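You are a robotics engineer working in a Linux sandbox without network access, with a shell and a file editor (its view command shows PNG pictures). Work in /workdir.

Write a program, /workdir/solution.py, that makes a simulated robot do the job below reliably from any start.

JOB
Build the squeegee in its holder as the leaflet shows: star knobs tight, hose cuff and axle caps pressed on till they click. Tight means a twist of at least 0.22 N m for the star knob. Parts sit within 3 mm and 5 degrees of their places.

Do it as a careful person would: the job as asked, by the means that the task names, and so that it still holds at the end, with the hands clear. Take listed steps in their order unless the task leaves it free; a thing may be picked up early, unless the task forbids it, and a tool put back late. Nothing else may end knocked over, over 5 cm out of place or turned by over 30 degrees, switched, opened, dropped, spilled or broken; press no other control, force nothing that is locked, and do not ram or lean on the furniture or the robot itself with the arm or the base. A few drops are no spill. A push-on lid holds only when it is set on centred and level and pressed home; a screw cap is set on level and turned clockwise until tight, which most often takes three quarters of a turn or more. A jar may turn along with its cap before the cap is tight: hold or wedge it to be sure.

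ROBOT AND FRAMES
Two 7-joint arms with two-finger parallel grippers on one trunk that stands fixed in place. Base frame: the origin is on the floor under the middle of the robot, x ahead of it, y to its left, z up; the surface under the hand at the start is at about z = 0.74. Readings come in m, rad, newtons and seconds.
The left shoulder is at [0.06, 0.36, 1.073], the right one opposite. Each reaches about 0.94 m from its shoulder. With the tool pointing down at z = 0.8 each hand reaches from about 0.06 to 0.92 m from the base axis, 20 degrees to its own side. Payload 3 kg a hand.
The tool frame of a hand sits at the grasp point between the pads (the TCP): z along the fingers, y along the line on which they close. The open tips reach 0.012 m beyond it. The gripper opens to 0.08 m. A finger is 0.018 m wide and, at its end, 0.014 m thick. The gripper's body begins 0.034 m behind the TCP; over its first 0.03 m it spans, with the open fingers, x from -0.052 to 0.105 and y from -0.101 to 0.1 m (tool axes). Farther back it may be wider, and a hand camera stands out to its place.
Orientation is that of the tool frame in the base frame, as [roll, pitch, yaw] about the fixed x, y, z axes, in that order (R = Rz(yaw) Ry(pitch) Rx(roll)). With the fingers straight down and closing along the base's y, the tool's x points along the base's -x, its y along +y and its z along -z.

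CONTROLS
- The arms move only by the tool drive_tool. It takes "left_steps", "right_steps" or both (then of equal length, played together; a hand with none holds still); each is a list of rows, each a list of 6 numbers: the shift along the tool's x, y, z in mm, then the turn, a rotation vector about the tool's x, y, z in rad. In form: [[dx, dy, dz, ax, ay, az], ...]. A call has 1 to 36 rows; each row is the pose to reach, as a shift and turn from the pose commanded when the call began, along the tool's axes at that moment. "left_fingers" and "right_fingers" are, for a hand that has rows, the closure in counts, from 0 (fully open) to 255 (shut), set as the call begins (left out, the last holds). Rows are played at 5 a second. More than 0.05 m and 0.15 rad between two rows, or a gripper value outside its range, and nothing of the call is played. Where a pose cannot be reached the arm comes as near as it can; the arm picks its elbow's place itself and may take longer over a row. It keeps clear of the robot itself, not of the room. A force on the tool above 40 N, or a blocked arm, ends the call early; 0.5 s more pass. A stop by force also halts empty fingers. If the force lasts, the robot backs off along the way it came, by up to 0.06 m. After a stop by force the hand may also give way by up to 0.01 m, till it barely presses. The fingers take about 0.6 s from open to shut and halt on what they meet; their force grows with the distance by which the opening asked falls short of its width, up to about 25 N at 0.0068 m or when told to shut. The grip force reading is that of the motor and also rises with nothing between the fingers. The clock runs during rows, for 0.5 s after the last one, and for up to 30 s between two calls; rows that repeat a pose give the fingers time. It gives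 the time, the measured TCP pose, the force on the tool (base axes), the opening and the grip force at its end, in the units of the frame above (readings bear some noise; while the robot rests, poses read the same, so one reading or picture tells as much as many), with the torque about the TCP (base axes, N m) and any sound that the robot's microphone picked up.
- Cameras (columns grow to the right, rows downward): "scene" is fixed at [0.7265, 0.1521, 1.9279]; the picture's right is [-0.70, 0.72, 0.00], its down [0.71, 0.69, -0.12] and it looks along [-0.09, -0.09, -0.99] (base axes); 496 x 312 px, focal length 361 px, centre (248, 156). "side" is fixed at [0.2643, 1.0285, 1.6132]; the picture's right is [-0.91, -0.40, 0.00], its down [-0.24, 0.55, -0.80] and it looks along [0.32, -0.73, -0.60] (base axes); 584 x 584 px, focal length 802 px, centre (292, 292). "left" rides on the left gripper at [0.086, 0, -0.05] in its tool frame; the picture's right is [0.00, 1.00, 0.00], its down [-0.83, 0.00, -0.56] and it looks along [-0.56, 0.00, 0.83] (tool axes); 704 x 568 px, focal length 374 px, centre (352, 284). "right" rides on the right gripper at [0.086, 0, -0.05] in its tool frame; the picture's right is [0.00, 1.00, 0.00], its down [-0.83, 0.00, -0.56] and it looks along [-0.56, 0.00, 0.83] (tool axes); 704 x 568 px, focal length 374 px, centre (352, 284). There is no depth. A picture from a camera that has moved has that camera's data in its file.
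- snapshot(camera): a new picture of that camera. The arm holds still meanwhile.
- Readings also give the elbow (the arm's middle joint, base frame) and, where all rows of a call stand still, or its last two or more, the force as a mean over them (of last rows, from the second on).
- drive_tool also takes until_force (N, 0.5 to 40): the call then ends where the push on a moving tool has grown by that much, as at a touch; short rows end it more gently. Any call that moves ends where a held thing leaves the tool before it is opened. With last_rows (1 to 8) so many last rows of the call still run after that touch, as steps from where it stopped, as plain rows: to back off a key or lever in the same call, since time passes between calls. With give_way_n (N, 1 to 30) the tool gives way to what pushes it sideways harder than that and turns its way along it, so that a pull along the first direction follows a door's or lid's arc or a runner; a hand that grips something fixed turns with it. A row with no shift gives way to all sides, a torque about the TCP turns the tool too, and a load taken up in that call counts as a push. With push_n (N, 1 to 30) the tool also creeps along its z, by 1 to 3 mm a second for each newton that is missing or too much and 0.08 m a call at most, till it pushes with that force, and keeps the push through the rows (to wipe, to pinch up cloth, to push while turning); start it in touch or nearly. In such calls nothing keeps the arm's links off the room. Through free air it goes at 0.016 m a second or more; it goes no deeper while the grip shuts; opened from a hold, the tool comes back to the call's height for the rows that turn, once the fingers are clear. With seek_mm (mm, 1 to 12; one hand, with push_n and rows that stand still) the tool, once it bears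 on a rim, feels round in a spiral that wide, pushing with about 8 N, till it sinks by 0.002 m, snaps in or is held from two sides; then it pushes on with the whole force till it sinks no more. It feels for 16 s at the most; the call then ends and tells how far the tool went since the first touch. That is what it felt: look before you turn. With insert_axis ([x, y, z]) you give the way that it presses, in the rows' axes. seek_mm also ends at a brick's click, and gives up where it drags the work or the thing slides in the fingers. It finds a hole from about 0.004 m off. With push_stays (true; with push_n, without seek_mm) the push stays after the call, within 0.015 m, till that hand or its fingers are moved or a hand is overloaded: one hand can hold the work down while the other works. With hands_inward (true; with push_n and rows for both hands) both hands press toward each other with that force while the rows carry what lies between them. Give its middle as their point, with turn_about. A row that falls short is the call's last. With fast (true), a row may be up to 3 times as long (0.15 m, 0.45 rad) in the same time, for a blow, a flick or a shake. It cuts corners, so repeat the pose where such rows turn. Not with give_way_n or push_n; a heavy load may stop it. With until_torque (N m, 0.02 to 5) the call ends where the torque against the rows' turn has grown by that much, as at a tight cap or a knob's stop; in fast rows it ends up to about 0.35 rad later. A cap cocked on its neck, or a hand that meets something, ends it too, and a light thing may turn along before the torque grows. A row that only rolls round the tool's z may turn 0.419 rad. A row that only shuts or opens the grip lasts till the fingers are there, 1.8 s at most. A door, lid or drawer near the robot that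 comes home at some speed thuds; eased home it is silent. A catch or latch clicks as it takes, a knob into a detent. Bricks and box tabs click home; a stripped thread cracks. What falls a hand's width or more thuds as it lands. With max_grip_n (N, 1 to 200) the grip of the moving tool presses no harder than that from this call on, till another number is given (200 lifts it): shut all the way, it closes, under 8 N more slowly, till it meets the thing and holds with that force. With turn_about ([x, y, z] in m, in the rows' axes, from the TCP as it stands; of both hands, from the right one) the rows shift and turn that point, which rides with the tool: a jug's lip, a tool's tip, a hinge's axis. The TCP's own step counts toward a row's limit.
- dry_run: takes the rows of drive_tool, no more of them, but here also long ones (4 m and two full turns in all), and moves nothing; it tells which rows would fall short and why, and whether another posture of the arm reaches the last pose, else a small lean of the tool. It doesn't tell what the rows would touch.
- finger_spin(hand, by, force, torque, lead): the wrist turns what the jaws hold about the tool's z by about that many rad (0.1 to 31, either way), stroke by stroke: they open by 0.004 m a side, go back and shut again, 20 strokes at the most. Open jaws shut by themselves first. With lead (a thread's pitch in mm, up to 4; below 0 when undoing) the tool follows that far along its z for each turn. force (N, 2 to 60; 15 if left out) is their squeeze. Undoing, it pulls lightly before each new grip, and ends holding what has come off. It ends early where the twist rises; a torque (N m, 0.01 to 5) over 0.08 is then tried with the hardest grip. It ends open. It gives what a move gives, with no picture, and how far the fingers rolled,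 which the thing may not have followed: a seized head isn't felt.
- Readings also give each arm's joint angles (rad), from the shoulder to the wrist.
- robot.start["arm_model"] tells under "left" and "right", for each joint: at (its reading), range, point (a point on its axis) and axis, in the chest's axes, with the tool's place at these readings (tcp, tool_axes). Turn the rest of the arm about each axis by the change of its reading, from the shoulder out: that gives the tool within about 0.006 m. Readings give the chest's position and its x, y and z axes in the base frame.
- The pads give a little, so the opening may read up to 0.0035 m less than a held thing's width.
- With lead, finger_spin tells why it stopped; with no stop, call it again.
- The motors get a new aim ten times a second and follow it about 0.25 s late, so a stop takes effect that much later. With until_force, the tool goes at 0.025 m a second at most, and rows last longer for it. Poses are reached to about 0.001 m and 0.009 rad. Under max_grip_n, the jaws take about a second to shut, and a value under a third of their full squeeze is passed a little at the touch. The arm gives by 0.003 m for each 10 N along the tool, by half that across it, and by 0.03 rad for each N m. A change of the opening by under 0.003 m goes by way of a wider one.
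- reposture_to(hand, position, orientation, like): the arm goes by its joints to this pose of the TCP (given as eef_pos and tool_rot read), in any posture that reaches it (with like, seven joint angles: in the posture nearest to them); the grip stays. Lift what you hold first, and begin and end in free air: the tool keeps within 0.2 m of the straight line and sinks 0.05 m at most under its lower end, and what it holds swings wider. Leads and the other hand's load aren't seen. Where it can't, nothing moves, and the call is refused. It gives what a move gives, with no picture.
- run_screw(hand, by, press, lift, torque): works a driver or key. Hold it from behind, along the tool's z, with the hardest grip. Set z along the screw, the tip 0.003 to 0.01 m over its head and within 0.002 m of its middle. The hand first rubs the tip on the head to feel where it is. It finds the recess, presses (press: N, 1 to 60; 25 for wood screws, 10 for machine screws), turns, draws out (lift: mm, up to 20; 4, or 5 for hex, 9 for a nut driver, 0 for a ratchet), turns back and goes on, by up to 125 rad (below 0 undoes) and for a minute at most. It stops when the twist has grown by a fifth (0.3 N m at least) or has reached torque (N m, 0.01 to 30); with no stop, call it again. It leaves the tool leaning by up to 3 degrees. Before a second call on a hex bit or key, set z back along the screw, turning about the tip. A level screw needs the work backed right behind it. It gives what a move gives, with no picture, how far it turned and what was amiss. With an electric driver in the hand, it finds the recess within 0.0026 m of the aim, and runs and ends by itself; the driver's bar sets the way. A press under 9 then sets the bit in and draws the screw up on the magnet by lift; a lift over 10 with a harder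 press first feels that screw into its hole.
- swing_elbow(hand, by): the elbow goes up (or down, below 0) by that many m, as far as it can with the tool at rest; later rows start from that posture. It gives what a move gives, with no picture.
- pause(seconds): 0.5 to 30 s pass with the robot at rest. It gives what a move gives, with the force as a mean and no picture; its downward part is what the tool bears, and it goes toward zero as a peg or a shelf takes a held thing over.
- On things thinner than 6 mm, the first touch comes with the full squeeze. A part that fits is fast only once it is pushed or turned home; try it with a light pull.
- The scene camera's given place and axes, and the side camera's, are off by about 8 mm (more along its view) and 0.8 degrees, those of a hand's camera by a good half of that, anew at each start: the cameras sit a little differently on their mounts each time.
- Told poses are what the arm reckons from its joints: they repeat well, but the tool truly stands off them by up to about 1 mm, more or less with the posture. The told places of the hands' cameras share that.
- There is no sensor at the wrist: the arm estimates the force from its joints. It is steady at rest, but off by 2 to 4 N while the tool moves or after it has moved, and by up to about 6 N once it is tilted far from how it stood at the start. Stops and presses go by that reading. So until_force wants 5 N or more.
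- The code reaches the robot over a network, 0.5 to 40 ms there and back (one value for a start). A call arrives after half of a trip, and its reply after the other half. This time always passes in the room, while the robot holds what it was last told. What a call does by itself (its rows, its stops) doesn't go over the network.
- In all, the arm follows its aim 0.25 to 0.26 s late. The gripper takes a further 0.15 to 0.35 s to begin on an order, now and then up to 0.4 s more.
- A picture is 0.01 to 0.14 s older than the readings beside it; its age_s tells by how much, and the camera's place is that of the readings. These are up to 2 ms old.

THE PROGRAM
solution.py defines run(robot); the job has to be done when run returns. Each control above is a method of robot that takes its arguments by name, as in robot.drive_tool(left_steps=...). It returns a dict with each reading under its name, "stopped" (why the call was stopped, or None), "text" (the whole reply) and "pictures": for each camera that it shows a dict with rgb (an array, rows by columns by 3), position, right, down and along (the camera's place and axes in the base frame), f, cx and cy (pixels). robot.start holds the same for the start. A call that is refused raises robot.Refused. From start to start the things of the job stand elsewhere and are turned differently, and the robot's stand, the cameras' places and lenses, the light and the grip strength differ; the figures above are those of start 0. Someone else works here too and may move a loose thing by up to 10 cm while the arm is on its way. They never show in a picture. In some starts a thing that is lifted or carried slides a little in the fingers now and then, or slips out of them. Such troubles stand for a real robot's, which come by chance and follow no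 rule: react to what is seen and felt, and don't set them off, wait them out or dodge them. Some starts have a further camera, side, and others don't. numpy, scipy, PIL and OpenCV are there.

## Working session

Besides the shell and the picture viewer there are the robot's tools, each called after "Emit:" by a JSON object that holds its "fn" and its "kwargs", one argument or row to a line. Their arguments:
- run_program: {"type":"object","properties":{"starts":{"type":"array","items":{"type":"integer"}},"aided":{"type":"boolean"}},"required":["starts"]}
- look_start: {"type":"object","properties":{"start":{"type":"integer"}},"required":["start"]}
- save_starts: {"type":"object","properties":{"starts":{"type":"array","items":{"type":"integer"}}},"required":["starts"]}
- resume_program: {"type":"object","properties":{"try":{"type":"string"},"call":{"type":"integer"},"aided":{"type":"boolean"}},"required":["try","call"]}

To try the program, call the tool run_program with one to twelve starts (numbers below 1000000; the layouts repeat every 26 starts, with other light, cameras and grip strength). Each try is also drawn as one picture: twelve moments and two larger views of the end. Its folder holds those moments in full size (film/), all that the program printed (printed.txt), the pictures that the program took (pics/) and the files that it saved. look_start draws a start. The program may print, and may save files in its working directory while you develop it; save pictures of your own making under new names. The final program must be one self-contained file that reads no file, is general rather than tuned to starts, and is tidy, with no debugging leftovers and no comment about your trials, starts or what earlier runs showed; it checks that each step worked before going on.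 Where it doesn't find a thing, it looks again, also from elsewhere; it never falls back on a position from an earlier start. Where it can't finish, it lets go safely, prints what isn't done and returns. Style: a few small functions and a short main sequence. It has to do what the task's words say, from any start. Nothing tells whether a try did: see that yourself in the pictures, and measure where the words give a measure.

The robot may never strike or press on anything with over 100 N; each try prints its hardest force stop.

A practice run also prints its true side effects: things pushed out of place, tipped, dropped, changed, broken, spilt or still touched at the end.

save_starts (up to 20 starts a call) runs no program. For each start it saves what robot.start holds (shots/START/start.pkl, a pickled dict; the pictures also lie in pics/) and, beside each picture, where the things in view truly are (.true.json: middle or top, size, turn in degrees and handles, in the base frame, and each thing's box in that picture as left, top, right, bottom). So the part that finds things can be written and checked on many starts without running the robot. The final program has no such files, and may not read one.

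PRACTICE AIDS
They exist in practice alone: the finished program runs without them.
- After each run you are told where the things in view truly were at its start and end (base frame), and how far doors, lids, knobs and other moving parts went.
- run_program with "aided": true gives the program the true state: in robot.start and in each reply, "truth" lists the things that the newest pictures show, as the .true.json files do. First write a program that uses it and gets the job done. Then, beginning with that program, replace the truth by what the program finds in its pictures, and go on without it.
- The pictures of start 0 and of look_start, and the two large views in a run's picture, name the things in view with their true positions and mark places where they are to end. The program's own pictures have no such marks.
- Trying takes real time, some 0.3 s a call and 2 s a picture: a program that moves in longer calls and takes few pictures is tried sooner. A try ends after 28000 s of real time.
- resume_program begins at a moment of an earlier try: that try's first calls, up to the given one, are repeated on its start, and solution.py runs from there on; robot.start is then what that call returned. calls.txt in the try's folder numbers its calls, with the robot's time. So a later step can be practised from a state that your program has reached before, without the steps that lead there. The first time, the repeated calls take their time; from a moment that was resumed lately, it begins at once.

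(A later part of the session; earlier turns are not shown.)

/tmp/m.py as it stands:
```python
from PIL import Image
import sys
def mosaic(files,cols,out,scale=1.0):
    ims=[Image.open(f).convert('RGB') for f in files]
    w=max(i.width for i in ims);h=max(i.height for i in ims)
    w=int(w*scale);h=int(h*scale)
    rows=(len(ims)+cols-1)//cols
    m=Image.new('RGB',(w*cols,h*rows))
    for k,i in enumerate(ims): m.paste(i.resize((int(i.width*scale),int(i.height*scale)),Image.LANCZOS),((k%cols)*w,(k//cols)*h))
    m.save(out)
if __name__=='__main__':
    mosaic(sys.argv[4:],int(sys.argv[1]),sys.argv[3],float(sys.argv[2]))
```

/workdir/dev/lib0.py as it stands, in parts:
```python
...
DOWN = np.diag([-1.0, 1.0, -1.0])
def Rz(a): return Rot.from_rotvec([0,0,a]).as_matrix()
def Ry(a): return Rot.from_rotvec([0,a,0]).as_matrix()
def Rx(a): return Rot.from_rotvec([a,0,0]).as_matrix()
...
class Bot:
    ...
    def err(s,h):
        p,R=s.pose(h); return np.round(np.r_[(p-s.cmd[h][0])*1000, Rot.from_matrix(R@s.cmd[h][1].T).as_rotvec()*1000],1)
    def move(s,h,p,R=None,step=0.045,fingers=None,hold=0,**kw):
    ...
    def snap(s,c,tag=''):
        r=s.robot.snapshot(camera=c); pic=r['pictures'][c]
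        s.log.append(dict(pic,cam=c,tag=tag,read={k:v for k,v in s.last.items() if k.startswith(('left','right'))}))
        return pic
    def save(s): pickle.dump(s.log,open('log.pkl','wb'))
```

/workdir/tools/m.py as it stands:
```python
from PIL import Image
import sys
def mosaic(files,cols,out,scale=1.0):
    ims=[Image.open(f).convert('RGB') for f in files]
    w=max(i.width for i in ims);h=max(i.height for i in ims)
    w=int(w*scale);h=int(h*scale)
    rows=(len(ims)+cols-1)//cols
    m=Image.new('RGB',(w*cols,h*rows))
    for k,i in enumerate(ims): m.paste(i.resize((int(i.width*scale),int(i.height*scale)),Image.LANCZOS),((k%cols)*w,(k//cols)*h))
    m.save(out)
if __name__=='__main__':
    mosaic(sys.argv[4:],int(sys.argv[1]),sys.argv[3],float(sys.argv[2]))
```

```bash
cd /workdir; cat > tools/geo.py <<'E'
import numpy as np, cv2, pickle
from scipy.spatial.transform import Rotation as Rot
from scipy.optimize import least_squares
np.set_printoptions(precision=4,suppress=True,linewidth=200)
def campose(pic,he=np.zeros(6)):
    R=np.array([pic['right'],pic['down'],pic['along']],float).T
    u,_,vt=np.linalg.svd(R); R=u@vt
    return np.array(pic['position'])+R@he[:3], R@Rot.from_rotvec(he[3:6]).as_matrix()
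def proj(pic,X,he=np.zeros(6),f=None,k1=0):
    c,R=campose(pic,he); q=(np.asarray(X)-c)@R; n=q[...,:2]/q[...,2:]
    n=n*(1+k1*(n**2).sum(-1,keepdims=True))
    return n*(f or pic['f'])+[pic['cx']-.5,pic['cy']-.5]
def rays(pic,uv,he=np.zeros(6),f=None,k1=0):
    c,R=campose(pic,he); n=(np.asarray(uv,float)-[pic['cx']-.5,pic['cy']-.5])/(f or pic['f'])
    m=n
    for _ in range(5): m=n/(1+k1*(m**2).sum(-1,keepdims=True))
    d=np.concatenate([m,np.ones(m.shape[:-1]+(1,))],-1)@R.T
    return c,d/np.linalg.norm(d,axis=-1,keepdims=True)
def onplane(pic,uv,z,he=np.zeros(6),**k):
    c,d=rays(pic,uv,he,**k); return c+d*((z-c[2])/d[...,2:])
def tri(pics,uvs,he=np.zeros(6),**k):
    A=np.zeros((3,3));b=np.zeros(3)
    for p,uv in zip(pics,uvs):
        c,d=rays(p,uv,he,**k); M=np.eye(3)-np.outer(d,d); A+=M;b+=M@c
    return np.linalg.solve(A,b)
def warp(pic,z,x0,x1,y0,y1,res,he=np.zeros(6),**k):
    xs=np.arange(x1,x0,-res); ys=np.arange(y1,y0,-res)
    X=np.stack([*np.meshgrid(xs,ys,indexing='ij'),np.full((len(xs),len(ys)),z)],-1)
    uv=proj(pic,X,he,**k).astype(np.float32)
    return cv2.remap(pic['rgb'],uv[...,0],uv[...,1],cv2.INTER_CUBIC)
E
cat > tools/ba.py <<'E'
import sys; sys.path.insert(0,'tools')
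from geo import *
log=pickle.load(open(sys.argv[1],'rb')); cam=sys.argv[2]
P=[]
for p in log:
    if p['cam']!=cam: continue
    if all(np.linalg.norm(p['position']-q['position'])>0.015 for q in P): P.append(p)
print(len(P))
sift=cv2.SIFT_create(3000,contrastThreshold=0.03,enable_precise_upscale=True)
F=[sift.detectAndCompute(cv2.cvtColor(p['rgb'],cv2.COLOR_RGB2GRAY),None) for p in P]
K=[np.array([k.pt for k in f[0]]) for f in F]
M=[]
bf=cv2.BFMatcher()
for i in range(len(P)):
    for j in range(i+1,len(P)):
        m=[a for a,b in bf.knnMatch(F[i][1],F[j][1],k=2) if a.distance<0.7*b.distance]
        if len(m)<20: continue
        a=K[i][[x.queryIdx for x in m]];b=K[j][[x.trainIdx for x in m]]
        M.append((i,j,a,b))
def res(x,M):
    out=[]
    for i,j,a,b in M:
        c1,d1=rays(P[i],a,x[:6],f=373.5+x[6],k1=x[7]);c2,d2=rays(P[j],b,x[:6],f=373.5+x[6],k1=x[7])
        t=c2-c1; n1=np.cross(t,d1); n2=np.cross(t,d2)
        out.append((n1*d2).sum(1)/np.sqrt((n1**2).sum(1)+(n2**2).sum(1)+1e-12)*373.5)
    return out
x=np.zeros(8)
r=res(x,M); M=[(i,j,a[abs(e)<12],b[abs(e)<12]) for (i,j,a,b),e in zip(M,r)]
for free in (6,8):
    x=np.zeros(8)
    for sc in (2,0.5):
        s=least_squares(lambda y:np.concatenate(res(np.r_[y,np.zeros(8-free)],M)),x[:free],loss='cauchy',f_scale=sc,x_scale=[.001]*6+[1,.01][:free-6]); x[:free]=s.x
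    print(x*np.array([1000]*6+[1,1]),len(s.fun),np.median(abs(s.fun)))
print([ (i,j,round(float(np.median(e)),1)) for (i,j,a,b),e in zip(M,res(x,M)) if len(e)>100][:60])
E
python3 tools/ba.py runs/004_start0/log.pkl right;python3 tools/ba.py runs/004_start0/log.pkl left
```

```text
10
[ 4.3799  3.568   2.7112 -2.6601 -2.1701 -2.2919  0.      0.    ] 4237 0.2970315889804477
[ 4.4995  3.335  -2.0044 -3.1512 -3.1943 -0.9384  5.68    0.0089] 4237 0.2824489307212714
[(0, 1, 0.2), (0, 2, -0.1), (0, 6, 0.1), (1, 2, -0.1), (1, 3, -0.3), (1, 6, 0.3), (1, 7, 0.3), (2, 3, 0.3), (2, 4, 0.4), (2, 5, 0.1), (2, 6, -0.2), (2, 7, -0.1), (3, 4, 0.6), (3, 6, 0.1), (4, 5, -0.4), (6, 7, 0.2), (6, 8, -0.0), (7, 8, -0.2)]
2
[ 10.3217 -37.6251 152.1118  10.5518 -93.7702 106.2705   0.       0.    ] 461 0.10101084252287053
[   -31.9032    -57.7228    172.1403   -104.8367    228.4175   -501.7439 647184.7814    195.2772] 461 0.0006891633631346007
[(0, 1, -0.0)]
```

```bash
cd /workdir; cat > /tmp/t.py <<'E'
import sys; sys.path.insert(0,'tools')
from geo import *
import json
from PIL import Image
def load(f):
    p=json.load(open(f+'.json')); p['rgb']=np.array(Image.open(f+'.png').convert('RGB')); return p
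he=np.array([4.38,3.57,2.71,-2.66,-2.17,-2.29])/1000
A=load('runs/003_start0/pics/012_right');B=load('runs/003_start0/pics/015_right');C=load('runs/003_start0/pics/017_right');D=load('runs/003_start0/pics/019_right');E=load('runs/003_start0/pics/021_right')
def u(x,y,ox=0,oy=0): return [(x-ox)/1.3-.1,(y-oy)/1.3-.1]
for name,a,b,c in [('pinhole R',(1214,1067),(193,339),(1497,337)),('stud2 top',(1274,1087),(259,380),(1639,377)),('stud1 top',(1121,1110),(46,410),(1404,408)),('neck top',(1402,1089),(442,389),None),('axle top',(993,1140),None,(1211,442)),('cover hole',(1138,876),(67,60),(1403,55)),('outer slot end',(1071,1054),None,(1298,319)),('outer slot end2',(1074,1064),None,(1305,335)),('inner slot end',(1094,1125),None,(1309,410)),('inner slot end2',(1096,1134),None,(1313,423)),('cuff',None,None,None),('washer',(959,907),None,(1132,103))]:
    ps=[];us=[]
    if a: ps.append(A);us.append(u(*a,915,738))
    if b: ps.append(B);us.append(u(*b))
    if c: ps.append(C);us.append(u(*c,915))
    if len(ps)>1:
        X=tri(ps,us,he); print(name,X,[np.round(proj(p,X,he)-q,1) for p,q in zip(ps,us)])
E
python3 /tmp/t.py
```

```text
pinhole R [ 0.8128 -0.1484  0.7893] [array([-0.1,  1.2]), array([-0.2, -0.1]), array([ 0.3, -1.5])]
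stud2 top [ 0.8079 -0.1102  0.823 ] [array([-0.3,  1.3]), array([ 0. , -0.7]), array([ 0.5, -1.1])]
stud1 top [ 0.8209 -0.1854  0.8225] [array([-1.2,  1.9]), array([ 0.6, -0.5]), array([ 1. , -2.2])]
neck top [ 0.8014 -0.051   0.8366] [array([0.8, 0.4]), array([-1.1, -0.6])]
axle top [ 0.8393 -0.2551  0.8201] [array([-1. ,  1.4]), array([ 1., -2.])]
cover hole [ 0.7231 -0.1863  0.7453] [array([0.6, 0.3]), array([-0.6, -0. ]), array([-0.2, -0.5])]
outer slot end [ 0.8076 -0.2254  0.7847] [array([-0.4,  1.4]), array([ 0.4, -1.9])]
outer slot end2 [ 0.8114 -0.2223  0.7898] [array([-0.5,  1.8]), array([ 0.6, -2.5])]
inner slot end [ 0.8502 -0.2236  0.7877] [array([-0.8,  1.7]), array([ 0.8, -2.3])]
inner slot end2 [ 0.854  -0.2216  0.7917] [array([-1. ,  1.9]), array([ 1. , -2.6])]
washer [ 0.7387 -0.2886  0.7422] [array([0.1, 0.4]), array([-0.1, -0.6])]
```

```bash
cd /workdir; cat > /tmp/t.py <<'E'
import sys; sys.path.insert(0,'tools')
from geo import *
from PIL import Image
ims=[]
for s in range(26):
    st=pickle.load(open(f'shots/{s}/start.pkl','rb'))
    if s<4: print(st['arm_model']['left']['point'][0],st['arm_model']['right']['point'][0])
    w=warp(st['pictures']['scene'],0.79,0.7,1.0,-0.3,0.4,0.002).copy()
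    for x in (0.8,0.85,0.9): cv2.line(w,(0,int((1-x)/.002)),(350,int((1-x)/.002)),(255,0,0),1)
    for y in (-.1,0,.1,.2): cv2.line(w,(int((.4-y)/.002),0),(int((.4-y)/.002),150),(0,255,0) if y else (255,255,0),1)
    cv2.putText(w,str(s),(5,20),0,0.7,(255,255,255),2)
    ims.append(w[:150,:350])
ims+= [ims[0]*0]*2
Image.fromarray(np.vstack([np.hstack(ims[i:i+4]) for i in range(0,28,4)])).save('/tmp/a.png')
E
python3 /tmp/t.py
```

```text
[0.06, 0.36, 0.0] [0.06, -0.36, 0.0]
[0.06, 0.36, 0.0] [0.06, -0.36, 0.0]
[0.06, 0.36, 0.0] [0.06, -0.36, 0.0]
[0.06, 0.36, 0.0] [0.06, -0.36, 0.0]
```

View /tmp/a.png

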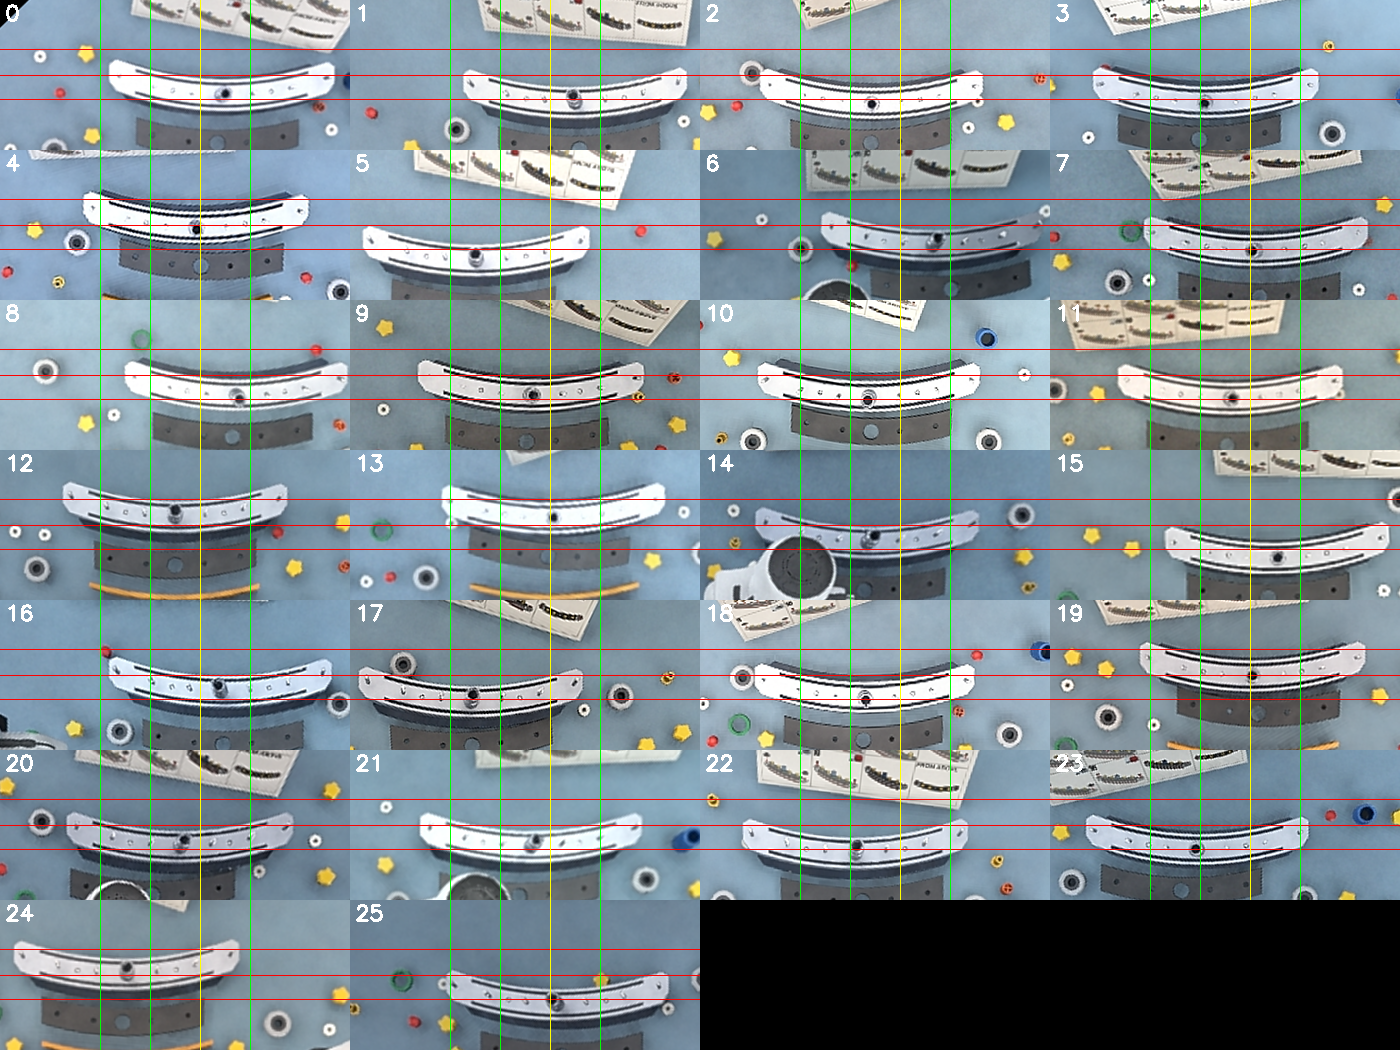

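```bash
cd /workdir
python3 - <<'E'
import json,glob,pickle,numpy as np
st=pickle.load(open('shots/0/start.pkl','rb')); print(st['arm_model']['right']['range'])
for s in range(26):
    d={}
    for f in glob.glob(f'shots/{s}/pics/*.true.json'):
        for t in json.load(open(f))['things']: d[(t['name'],tuple(t['centre']))]=t
    L=sorted([(round(float(np.hypot(c[0]-.06,abs(c[1])-.36)),3),n.split()[1],c[0],c[1]) for n,c in d if 'strip' not in n and 'cover' not in n],reverse=True)
    print(s,L[:3], ''.join(sorted(n.split()[1][:2]+'L ' if c[1]>0.05 else n.split()[1][:2]+'R ' for n,c in d if 'strip' not in n and 'cover' not in n)) if s<6 else '')
E
cat > dev/e3.py <<'E'
def ori(yaw,lean,roll=0): return Rz(yaw)@Ry(lean)@Rx(roll)@DOWN
def wrist(h,p,R):
    v=np.array([0.06,0.36 if h=='left' else -0.36,1.073])-(np.array(p)-0.207*R[:,2]); a=v@R[:,2]
    return np.hypot(a,np.linalg.norm(v-a*R[:,2])-0.088)
def go(b,h,p,yaw,lean,snap=True,**k):
    R=ori(yaw,lean)
    if wrist(h,p,R)>0.715: print('skip',h,p,yaw,lean,wrist(h,p,R)); return
    r=b.move(h,p,R,hold=3,**k); print(h,np.array(p),round(yaw,2),lean,round(wrist(h,p,R),3),b.err(h),r[h+'_joint angles'])
    if snap: b.snap(h)
def run(robot):
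    b=Bot(robot); pi=np.pi
    go(b,'left',[0.5,0.45,1.0],-1.5,0,False)
    go(b,'right',[0.6,-0.3,0.95],1.5,0,False)
    go(b,'right',[0.6,-0.3,0.95],pi,0.4,False)
    for p,yaw,lean in [([0.7,-0.4,0.92],pi,0.4),([0.75,-0.25,0.92],pi,0.4),([0.78,-0.05,0.95],pi,0.4),([0.80,-0.05,0.87],pi,0.4),([0.80,-0.05,0.87],pi+0.6,0.4),([0.80,-0.05,0.87],pi-0.6,0.4),
        ([0.80,-0.18,0.86],pi,0.4),([0.83,-0.25,0.86],pi,0.4),([0.80,-0.2,0.86],pi/2,0.0),([0.76,-0.12,0.86],pi/2,0.0),([0.62,-0.12,0.82],pi/2,0.0),([0.60,-0.17,0.80],pi/2,-0.2),([0.72,-0.18,0.84],0,-0.2),([0.76,-0.05,0.86],0,-0.3),([0.76,0.05,0.86],0,-0.3),([0.74,-0.05,0.92],0,0)]:
        go(b,'right',p,yaw,lean)
    go(b,'right',[0.5,-0.12,1.0],0,0,False)
    go(b,'left',[0.5,0.2,0.98],-1.57,0,False)
    go(b,'left',[0.5,0.14,0.98],-1.57,-0.6,True)
    go(b,'right',[0.5,-0.12,1.0],1.57,0,False)
    b.snap('left')
    b.move('right',[0.5,-0.08,1.0],fingers=255,hold=5); b.snap('left'); b.snap('right')
    b.move('right',[0.5,-0.08,1.0],fingers=128,hold=5); b.snap('right');print(b.last['right_gripper_width'])
    go(b,'right',[0.5,-0.4,1.0],1.57,0,False)
    go(b,'left',[0.6,0.3,0.95],-pi,0.4,False)
    for p,yaw,lean in [([0.7,0.35,0.92],-pi,0.4),([0.75,0.25,0.92],-pi,0.4),([0.78,0.05,0.95],-pi,0.4),([0.81,0.02,0.87],-pi,0.5),([0.81,0.02,0.87],-pi-0.7,0.5),([0.81,0.02,0.87],-pi+0.3,0.5),([0.83,0.14,0.86],-pi,0.4),([0.76,0.1,0.87],-pi/2,0)]:
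        go(b,'left',p,yaw,lean)
    b.save()
E
cat dev/lib0.py dev/e3.py > solution.py
```

```text
[[-2.86234, 2.86234], [-1.72788, 1.72788], [-2.86234, 2.86234], [0.10472, 3.03687], [-2.86234, 2.86234], [-0.57596, 3.12414], [-3.64774, 2.07694]]
0 [(0.841, 'knob', 0.889, 0.221), (0.825, 'washer', 0.884, 0.318), (0.732, 'grid', 0.785, -0.259)] buL buR grR knL knL knR seL waL waL waR waR whL whR 
1 [(0.802, 'bush', 0.861, -0.319), (0.773, 'grid', 0.83, -0.427), (0.723, 'washer', 0.777, -0.271)] buL buR grR knL knL knR seL waL waL waR waR whL whR 
2 [(0.806, 'wheel', 0.863, 0.296), (0.798, 'grid', 0.856, -0.302), (0.771, 'washer', 0.808, -0.173)] buL buR grR knL knL knR seL waL waL waR waR whL whR 
3 [(0.882, 'bush', 0.917, -0.152), (0.777, 'knob', 0.834, 0.427), (0.708, 'wheel', 0.738, -0.157)] buL buR grR knL knL knR seL waL waL waR waR whL whR 
4 [(0.783, 'knob', 0.842, 0.324), (0.781, 'seal', 0.838, 0.426), (0.767, 'wheel', 0.817, 0.239)] buL buR grR knL knL knR seL waL waL waR waR whL whR 
5 [(0.859, 'knob', 0.9, 0.538), (0.816, 'washer', 0.846, 0.58), (0.717, 'grid', 0.714, -0.065)] buL buR grR knL knL knR seL waL waL waR waR whL whR 
6 [(0.831, 'washer', 0.889, -0.3), (0.815, 'washer', 0.873, 0.298), (0.783, 'wheel', 0.84, -0.428)] 
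7 [(0.844, 'knob', 0.898, -0.257), (0.789, 'seal', 0.844, 0.27), (0.776, 'grid', 0.824, -0.223)] 
8 [(0.879, 'seal', 0.911, 0.141), (0.853, 'bush', 0.913, -0.354), (0.797, 'washer', 0.832, 0.163)] 
9 [(0.879, 'knob', 0.939, 0.343), (0.798, 'bush', 0.837, 0.543), (0.79, 'grid', 0.842, -0.25)] 
10 [(0.818, 'knob', 0.878, 0.335), (0.787, 'washer', 0.842, -0.274), (0.686, 'washer', 0.717, 0.559)] 
11 [(0.834, 'knob', 0.893, -0.31), (0.785, 'washer', 0.839, 0.263), (0.776, 'washer', 0.815, -0.18)] 
12 [(0.826, 'wheel', 0.881, -0.455), (0.818, 'bush', 0.873, 0.446), (0.774, 'washer', 0.834, 0.381)] 
13 [(0.811, 'washer', 0.866, -0.272), (0.801, 'washer', 0.847, 0.213), (0.774, 'seal', 0.834, 0.361)] 
14 [(0.822, 'washer', 0.881, 0.316), (0.819, 'wheel', 0.875, -0.281), (0.757, 'bush', 0.815, 0.312)] 
15 [(0.862, 'wheel', 0.92, -0.305), (0.802, 'knob', 0.861, 0.328), (0.78, 'knob', 0.832, 0.247)] 
16 [(0.832, 'bush', 0.892, -0.386), (0.753, 'washer', 0.812, -0.394), (0.735, 'wheel', 0.792, -0.293)] 
17 [(0.834, 'wheel', 0.891, 0.287), (0.819, 'bush', 0.873, -0.265), (0.796, 'wheel', 0.831, -0.164)] 
18 [(0.783, 'wheel', 0.841, 0.303), (0.74, 'grid', 0.77, -0.151), (0.727, 'washer', 0.786, 0.387)] 
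19 [(0.836, 'knob', 0.896, 0.367), (0.813, 'knob', 0.871, 0.299), (0.778, 'washer', 0.838, 0.382)] 
20 [(0.876, 'knob', 0.935, 0.394), (0.873, 'knob', 0.927, -0.262), (0.807, 'wheel', 0.866, 0.323)] 
21 [(0.841, 'washer', 0.901, 0.343), (0.717, 'bush', 0.774, -0.425), (0.716, 'knob', 0.776, 0.344)] 
22 [(0.87, 'bush', 0.929, 0.392), (0.827, 'knob', 0.878, 0.48), (0.782, 'washer', 0.841, 0.321)] 
23 [(0.779, 'knob', 0.839, 0.383), (0.688, 'wheel', 0.705, -0.122), (0.675, 'wheel', 0.735, 0.362)] 
24 [(0.866, 'wheel', 0.92, 0.462), (0.791, 'washer', 0.848, 0.434), (0.736, 'seal', 0.793, 0.431)] 
25 [(0.847, 'knob', 0.861, -0.085), (0.811, 'wheel', 0.868, -0.295), (0.805, 'washer', 0.857, 0.245)] 
```

Emit:
{"fn": "run_program", "kwargs": {
  "starts": [0]
}}

```text
start 0: the program ran to its end; ended at 84 s after 64 calls; force stops 0; side effects: none; picture: runs/005_start0/film.png
truly, at the start (base frame, m): notched rubber strip middle [0.657, -0.05, 0.764], turned -90.0 degrees; plain rubber strip middle [0.597, -0.077, 0.764], turned -86.0 degrees; clamp cover middle [0.72, -0.05, 0.744], turned -90.0 degrees; thick washer middle [0.884, 0.318, 0.744], turned 49.0 degrees; thick washer middle [0.691, 0.377, 0.744], turned 38.0 degrees; thick washer middle [0.739, -0.286, 0.744], turned 111.0 degrees; thick washer middle [0.674, -0.349, 0.744], turned 84.0 degrees; flanged bush middle [0.67, 0.206, 0.75], turned 164.0 degrees; bumper wheel middle [0.689, 0.285, 0.748], turned 15.0 degrees; flanged bush middle [0.69, -0.4, 0.75], turned 142.0 degrees; bumper wheel middle [0.717, -0.593, 0.748], turned -27.0 degrees; neck seal middle [0.623, 0.431, 0.744], turned 15.0 degrees; debris grid middle [0.785, -0.259, 0.749], turned 41.0 degrees; star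 knob middle [0.721, 0.207, 0.753], turned -178.0 degrees; star knob middle [0.889, 0.221, 0.753], turned 33.0 degrees; star knob middle [0.765, -0.351, 0.753], turned -51.0 degrees
truly, at the end (base frame, m): notched rubber strip middle [0.657, -0.059, 0.764], turned -90.0 degrees; plain rubber strip middle [0.597, -0.077, 0.764], turned -86.0 degrees; clamp cover middle [0.72, -0.05, 0.744], turned -90.0 degrees; thick washer middle [0.884, 0.318, 0.744], turned 49.0 degrees; thick washer middle [0.691, 0.377, 0.744], turned 38.0 degrees; thick washer middle [0.739, -0.286, 0.744], turned 111.0 degrees; thick washer middle [0.674, -0.349, 0.744], turned 84.0 degrees; flanged bush middle [0.67, 0.206, 0.75], turned 164.0 degrees; bumper wheel middle [0.689, 0.285, 0.748], turned 15.0 degrees; flanged bush middle [0.69, -0.4, 0.75], turned 142.0 degrees; bumper wheel middle [0.717, -0.593, 0.748], turned -27.0 degrees; neck seal middle [0.623, 0.431, 0.744], turned 15.0 degrees; debris grid middle [0.785, -0.259, 0.749], turned 41.0 degrees; star knob middle [0.721, 0.207, 0.753], turned -178.0 degrees; star knob middle [0.889, 0.221, 0.753], turned 33.0 degrees; star knob middle [0.765, -0.351, 0.753], turned -51.0 degrees
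.6 -0.2] [0.44, 0.848, -0.15, 1.346, 0.138, 0.956, -1.311]
right [ 0.62 -0.12  0.82] 1.57 0.0 0.523 [ 0.3 -0.2 -0.2 -0.  -1.6 -0.2] [0.531, 0.56, -0.127, 1.986, 0.12, 0.6, -1.246]
right [ 0.6  -0.17  0.8 ] 1.57 -0.2 0.478 [  1.   -1.    2.   -1.  -10.4  -0.3] [0.286, 0.511, 0.04, 2.154, 0.403, 0.435, -1.614]
right [ 0.72 -0.18  0.84] 0 -0.2 0.56 [ 0.1 -0.3 -0.2 -3.5 -2.  -0.3] [0.738, 0.721, -0.49, 1.812, 0.482, 0.529, -0.014]
right [ 0.76 -0.05  0.86] 0 -0.3 0.626 [-0.2 -0.1 -0.5 -1.5 -0.   3.1] [0.84, 0.89, -0.504, 1.485, 0.41, 0.602, 0.241]
right [0.76 0.05 0.86] 0 -0.3 0.675 [ 0.2 -0.1 -0.6 -1.5 -0.   1.1] [0.888, 1.061, -0.522, 1.162, 0.386, 0.766, 0.417]
right [ 0.74 -0.05  0.92] 0 0 0.662 [ 0.2  0.1  0.1 -1.6 -2.   1.6] [0.766, 0.857, -0.501, 1.264, 0.414, 1.122, 0.232]
right [ 0.5  -0.12  1.  ] 0 0 0.434 [ 0.4 -0.3 -0.5 -1.6 -0.   1.6] [1.124, -0.058, -0.621, 2.323, -0.045, 0.867, 0.531]
left [0.5  0.2  0.98] -1.57 0 0.397 [-0.5  0.6 -0.2  0.   3.6 -2.6] [0.274, -0.11, 0.073, 2.452, 0.014, 0.801, -1.234]
left [0.5  0.14 0.98] -1.57 -0.6 0.37 [ 0.2  0.   0.1  3.  -0.5  1.7] [0.367, -0.075, -0.023, 2.473, 0.897, 0.74, -1.908]
right [ 0.5  -0.12  1.  ] 1.57 0 0.434 [ 0.  -0.1 -0.2 -2.   1.6 -2.4] [1.115, -0.058, -0.613, 2.321, -0.044, 0.869, -1.037]
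0.0401
right [ 0.5 -0.4  1. ] 1.57 0 0.378 [ 0.3 -0.1 -0.5 -2.  -0.6 -2.4] [0.787, -0.335, -0.869, 2.505, -0.333, 0.887, -1.405]
left [0.6  0.3  0.95] -3.14 0.4 0.384 [-0.7 -0.4  0.3  1.5  6.   2.6] [0.229, 0.063, -0.131, 2.494, -0.171, 0.195, -2.88]
left [0.7  0.35 0.92] -3.14 0.4 0.478 [-0.8  0.4  0.2  1.5 -1.   0.6] [0.058, 0.354, -0.042, 2.168, 0.017, 0.218, -3.135]
left [0.75 0.25 0.92] -3.14 0.4 0.538 [-0.2 -0.1 -0.1  1.5 -2.   0.6] [0.279, 0.499, -0.124, 1.929, -0.042, 0.323, -2.922]
left [0.78 0.05 0.95] -3.14 0.4 0.629 [ 0.1  0.5  0.2  1.5 -1.   0.6] [0.562, 0.703, -0.173, 1.484, -0.11, 0.602, -2.613]
left [0.81 0.02 0.87] -3.14 0.5 0.657 [-0.2  0.9 -0.8  0.5 -1.   4.3] [0.59, 0.949, -0.206, 1.309, -0.162, 0.456, -2.501]
left [0.81 0.02 0.87] -3.84 0.5 0.653 [ 0.1  0.3 -0.5 -3.6 -2.2  1.2] [0.185, 0.958, 0.302, 1.339, -0.15, 0.398, -3.412]
left [0.81 0.02 0.87] -2.84 0.5 0.671 [-0.4 -0.1 -0.3  1.6 -0.5  2.8] [0.707, 1.009, -0.358, 1.21, -0.126, 0.62, -2.187]
left [0.83 0.14 0.86] -3.14 0.4 0.644 [ 0.4  0.7 -0.5  1.5 -1.   2.6] [0.379, 0.897, -0.119, 1.391, -0.073, 0.476, -2.759]
left [0.76 0.1  0.87] -1.57 0 0.659 [-0.1  0.  -0.6 -0.  -1.6 -1.8] [0.585, 0.883, -0.326, 1.293, 0.295, 1.011, -1.358]
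```

```bash
cd /workdir; head -22 runs/005_start0/printed.txt | cut -c1-150; python3 tools/ba.py runs/005_start0/log.pkl right | head -3;python3 tools/ba.py runs/005_start0/log.pkl left | head -3; cat > tools/sheet.py <<'E'
import pickle,sys,numpy as np,cv2
from PIL import Image
log=pickle.load(open(sys.argv[1],'rb')); cols=int(sys.argv[2]); sc=float(sys.argv[3]); idx=[int(a) for a in sys.argv[4:]] or range(len(log))
ims=[]
for i in idx:
    im=cv2.resize(log[i]['rgb'],(int(704*sc),int(568*sc)),interpolation=cv2.INTER_AREA if sc<1 else cv2.INTER_CUBIC)
    cv2.putText(im,f"{i} {log[i].get('tag','')}",(4,18),0,0.6,(255,0,255),2); ims.append(im)
while len(ims)%cols: ims.append(ims[0]*0)
Image.fromarray(np.vstack([np.hstack(ims[i:i+cols]) for i in range(0,len(ims),cols)])).save('/tmp/a.png')
E
python3 tools/sheet.py runs/005_start0/log.pkl 5 0.45
```

```text
left [0.5  0.45 1.  ] -1.5 0 0.385 [ 0.1 -0.1  0.1  2.9  1.8  0.4] [0.03, -0.202, -0.229, 2.491, -0.066, 0.852, -1.649]
right [ 0.6  -0.3   0.95] 1.5 0 0.463 [ 0.4  0.2 -0.3 -3.  -0.4 -0.4] [0.045, 0.148, 0.066, 2.218, -0.019, 0.777, -1.374]
right [ 0.6  -0.3   0.95] 3.14 0.4 0.384 [ 0.  -0.3 -0.2 -5.2 -1.  -2.2] [-0.054, 0.066, 0.141, 2.492, -0.255, 0.19, -2.813]
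right [ 0.7  -0.4   0.92] 3.14 0.4 0.48 [-0.1 -0.2 -0.4  1.5 -1.   0.6] [-0.258, 0.367, 0.185, 2.159, -0.117, 0.223, -3.131]
right [ 0.75 -0.25  0.92] 3.14 0.4 0.538 [-0.1  0.  -0.4  1.5 -1.   0.6] [0.101, 0.497, 0.052, 1.923, -0.246, 0.333, -2.782]
right [ 0.78 -0.05  0.95] 3.14 0.4 0.629 [ 0.1  0.  -0.2  1.5 -1.  -1.4] [0.408, 0.696, 0.019, 1.477, -0.3, 0.618, -2.506]
right [ 0.8  -0.05  0.87] 3.14 0.4 0.648 [ 0.1  0.2 -0.3  1.5 -1.   0.6] [0.398, 0.885, 0.014, 1.363, -0.321, 0.543, -2.489]
right [ 0.8  -0.05  0.87] 3.74 0.4 0.644 [ 0.   0.1 -0.5  0.5  0.3  0.2] [0.134, 0.911, 0.326, 1.388, -0.286, 0.497, -3.227]
right [ 0.8  -0.05  0.87] 2.54 0.4 0.676 [-0.2  0.2 -0.4 -1.2  0.8  2.4] [0.572, 0.977, -0.187, 1.164, -0.265, 0.834, -1.899]
right [ 0.8  -0.18  0.86] 3.14 0.4 0.604 [ 0.3  0.2  0.2 -1.5  0.  -2.6] [0.206, 0.773, 0.035, 1.607, -0.304, 0.387, -2.653]
right [ 0.83 -0.25  0.86] 3.14 0.4 0.619 [ 0.3  0.4  0.  -1.5  0.  -2.6] [0.061, 0.82, 0.093, 1.529, -0.284, 0.41, -2.789]
right [ 0.8  -0.2   0.86] 1.57 0.0 0.669 [ 0.2  0.2 -0.2  4.   0.6  1.8] [0.3, 0.916, -0.131, 1.22, 0.126, 1.014, -1.419]
right [ 0.76 -0.12  0.86] 1.57 0.0 0.652 [-0.4 -0.4 -0.1 -0.  -1.6 -0.2] [0.44, 0.848, -0.15, 1.346, 0.138, 0.956, -1.311]
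right [ 0.62 -0.12  0.82] 1.57 0.0 0.523 [ 0.3 -0.2 -0.2 -0.  -1.6 -0.2] [0.531, 0.56, -0.127, 1.986, 0.12, 0.6, -1.246]
right [ 0.6  -0.17  0.8 ] 1.57 -0.2 0.478 [  1.   -1.    2.   -1.  -10.4  -0.3] [0.286, 0.511, 0.04, 2.154, 0.403, 0.435, -1.614]
right [ 0.72 -0.18  0.84] 0 -0.2 0.56 [ 0.1 -0.3 -0.2 -3.5 -2.  -0.3] [0.738, 0.721, -0.49, 1.812, 0.482, 0.529, -0.014]
right [ 0.76 -0.05  0.86] 0 -0.3 0.626 [-0.2 -0.1 -0.5 -1.5 -0.   3.1] [0.84, 0.89, -0.504, 1.485, 0.41, 0.602, 0.241]
right [0.76 0.05 0.86] 0 -0.3 0.675 [ 0.2 -0.1 -0.6 -1.5 -0.   1.1] [0.888, 1.061, -0.522, 1.162, 0.386, 0.766, 0.417]
right [ 0.74 -0.05  0.92] 0 0 0.662 [ 0.2  0.1  0.1 -1.6 -2.   1.6] [0.766, 0.857, -0.501, 1.264, 0.414, 1.122, 0.232]
right [ 0.5  -0.12  1.  ] 0 0 0.434 [ 0.4 -0.3 -0.5 -1.6 -0.   1.6] [1.124, -0.058, -0.621, 2.323, -0.045, 0.867, 0.531]
left [0.5  0.2  0.98] -1.57 0 0.397 [-0.5  0.6 -0.2  0.   3.6 -2.6] [0.274, -0.11, 0.073, 2.452, 0.014, 0.801, -1.234]
left [0.5  0.14 0.98] -1.57 -0.6 0.37 [ 0.2  0.   0.1  3.  -0.5  1.7] [0.367, -0.075, -0.023, 2.473, 0.897, 0.74, -1.908]
17
[ 4.7484  3.9579  0.086  -2.4017 -3.6551 -0.555   0.      0.    ] 585 0.374362137537227
[ 4.7088  4.0022  0.7868 -1.9426 -3.4743 -0.5292 -1.1667  0.0008] 585 0.34991665580943343
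8
[-1.0596  1.2406  3.4121 -4.0701  8.4329 -5.9201  0.      0.    ] 436 0.31487033530433567
[-1.0721  1.7687  0.1736 -1.8835  8.4762 -5.4062  7.1507 -0.0106] 436 0.3019139726076849
```

View /tmp/a.png

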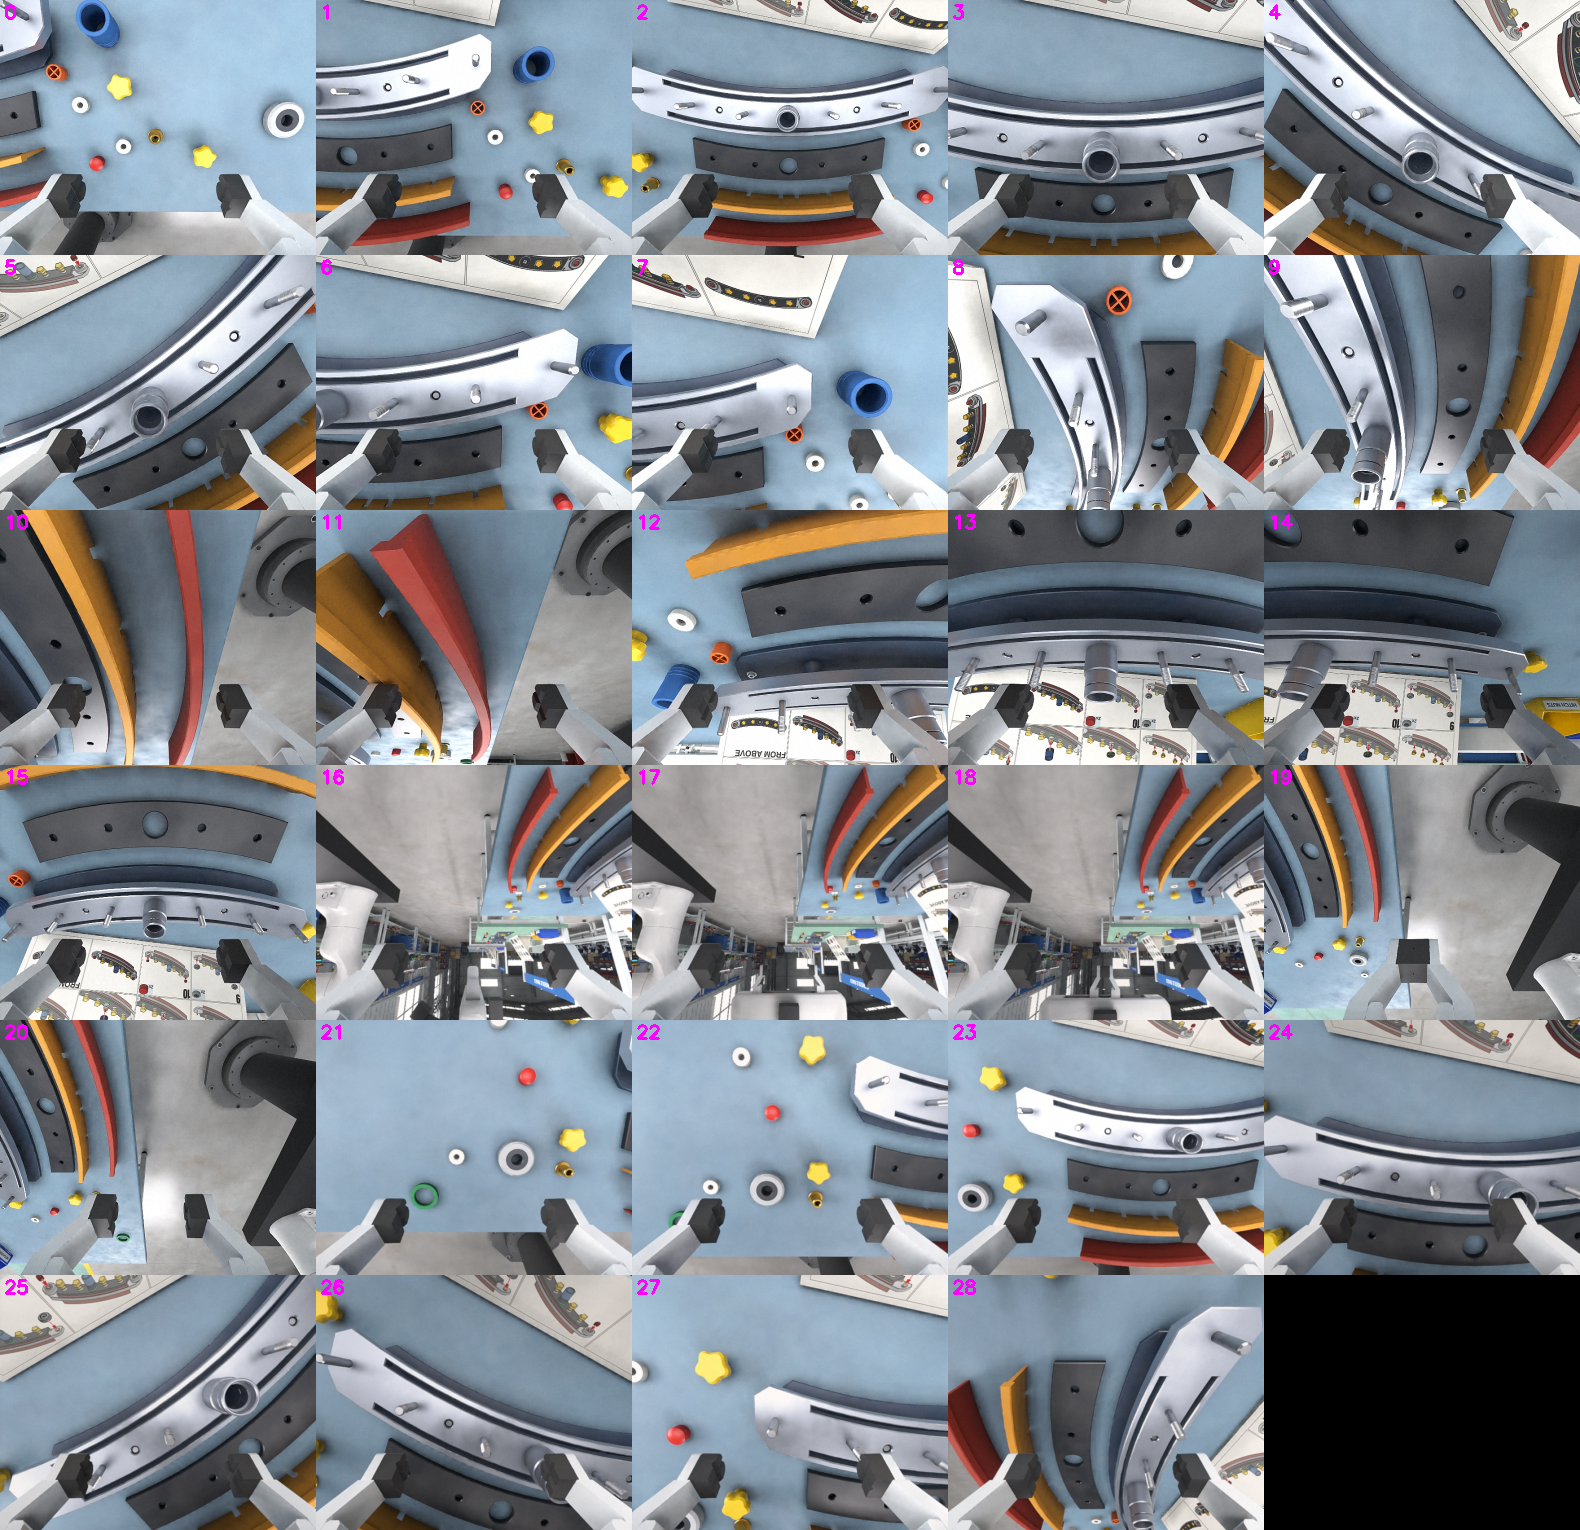

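```bash
cd /workdir; cat > /tmp/t.py <<'E'
import sys; sys.path.insert(0,'tools')
from geo import *
from PIL import Image
he=np.array([4.7,3.9,0.5,-2.4,-3.6,-0.6])/1000
L=pickle.load(open('runs/005_start0/log.pkl','rb'))
ims=[]
def grid(w,x1,y1,res):
    w=w.copy()
    for k in range(-100,100):
        x=round(x1,2)+k*0.01; r=int(round((x1-x)/res))
        if 0<=r<w.shape[0]: cv2.line(w,(0,r),(12,r),(255,0,0),1); cv2.putText(w,f'{x:.2f}',(14,r+4),0,0.35,(255,0,0),1)
        y=round(y1,2)+k*0.01; c=int(round((y1-y)/res))
        if 0<=c<w.shape[1]: cv2.line(w,(c,0),(c,12),(255,0,0),1); cv2.putText(w,f'{y*100:.0f}',(c-10,24),0,0.35,(255,0,0),1)
    return w
for i,z in ((3,0.79),(7,0.79),(8,0.79)):
    y1,y0=(0.04,-0.16) if i==3 else (-0.1,-0.3)
    ims.append(grid(warp(L[i],z,0.76,0.88,y0,y1,0.00025,he)[:480,:800],0.88,y1,0.00025))
ims.append(grid(warp(L[15],0.749,0.66,0.78,-0.23,-0.03,0.00025,he)[:480,:800],0.78,-0.03,0.00025))
Image.fromarray(np.vstack([np.hstack(ims[:2]),np.hstack(ims[2:])])).save('/tmp/a.png')
a=[L[20]['rgb'][360:568,230:480],L[19]['rgb'][360:568,230:480],L[17]['rgb'][360:568,230:480],L[16]['rgb'][360:568,230:480]]
Image.fromarray(np.vstack([np.hstack(a[:2]),np.hstack(a[2:])])).resize((1250,1040),Image.LANCZOS).point(lambda v:255*(v/255)**0.6).save('/tmp/b.png')
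E
python3 /tmp/t.py
```

```text
(no output)
```

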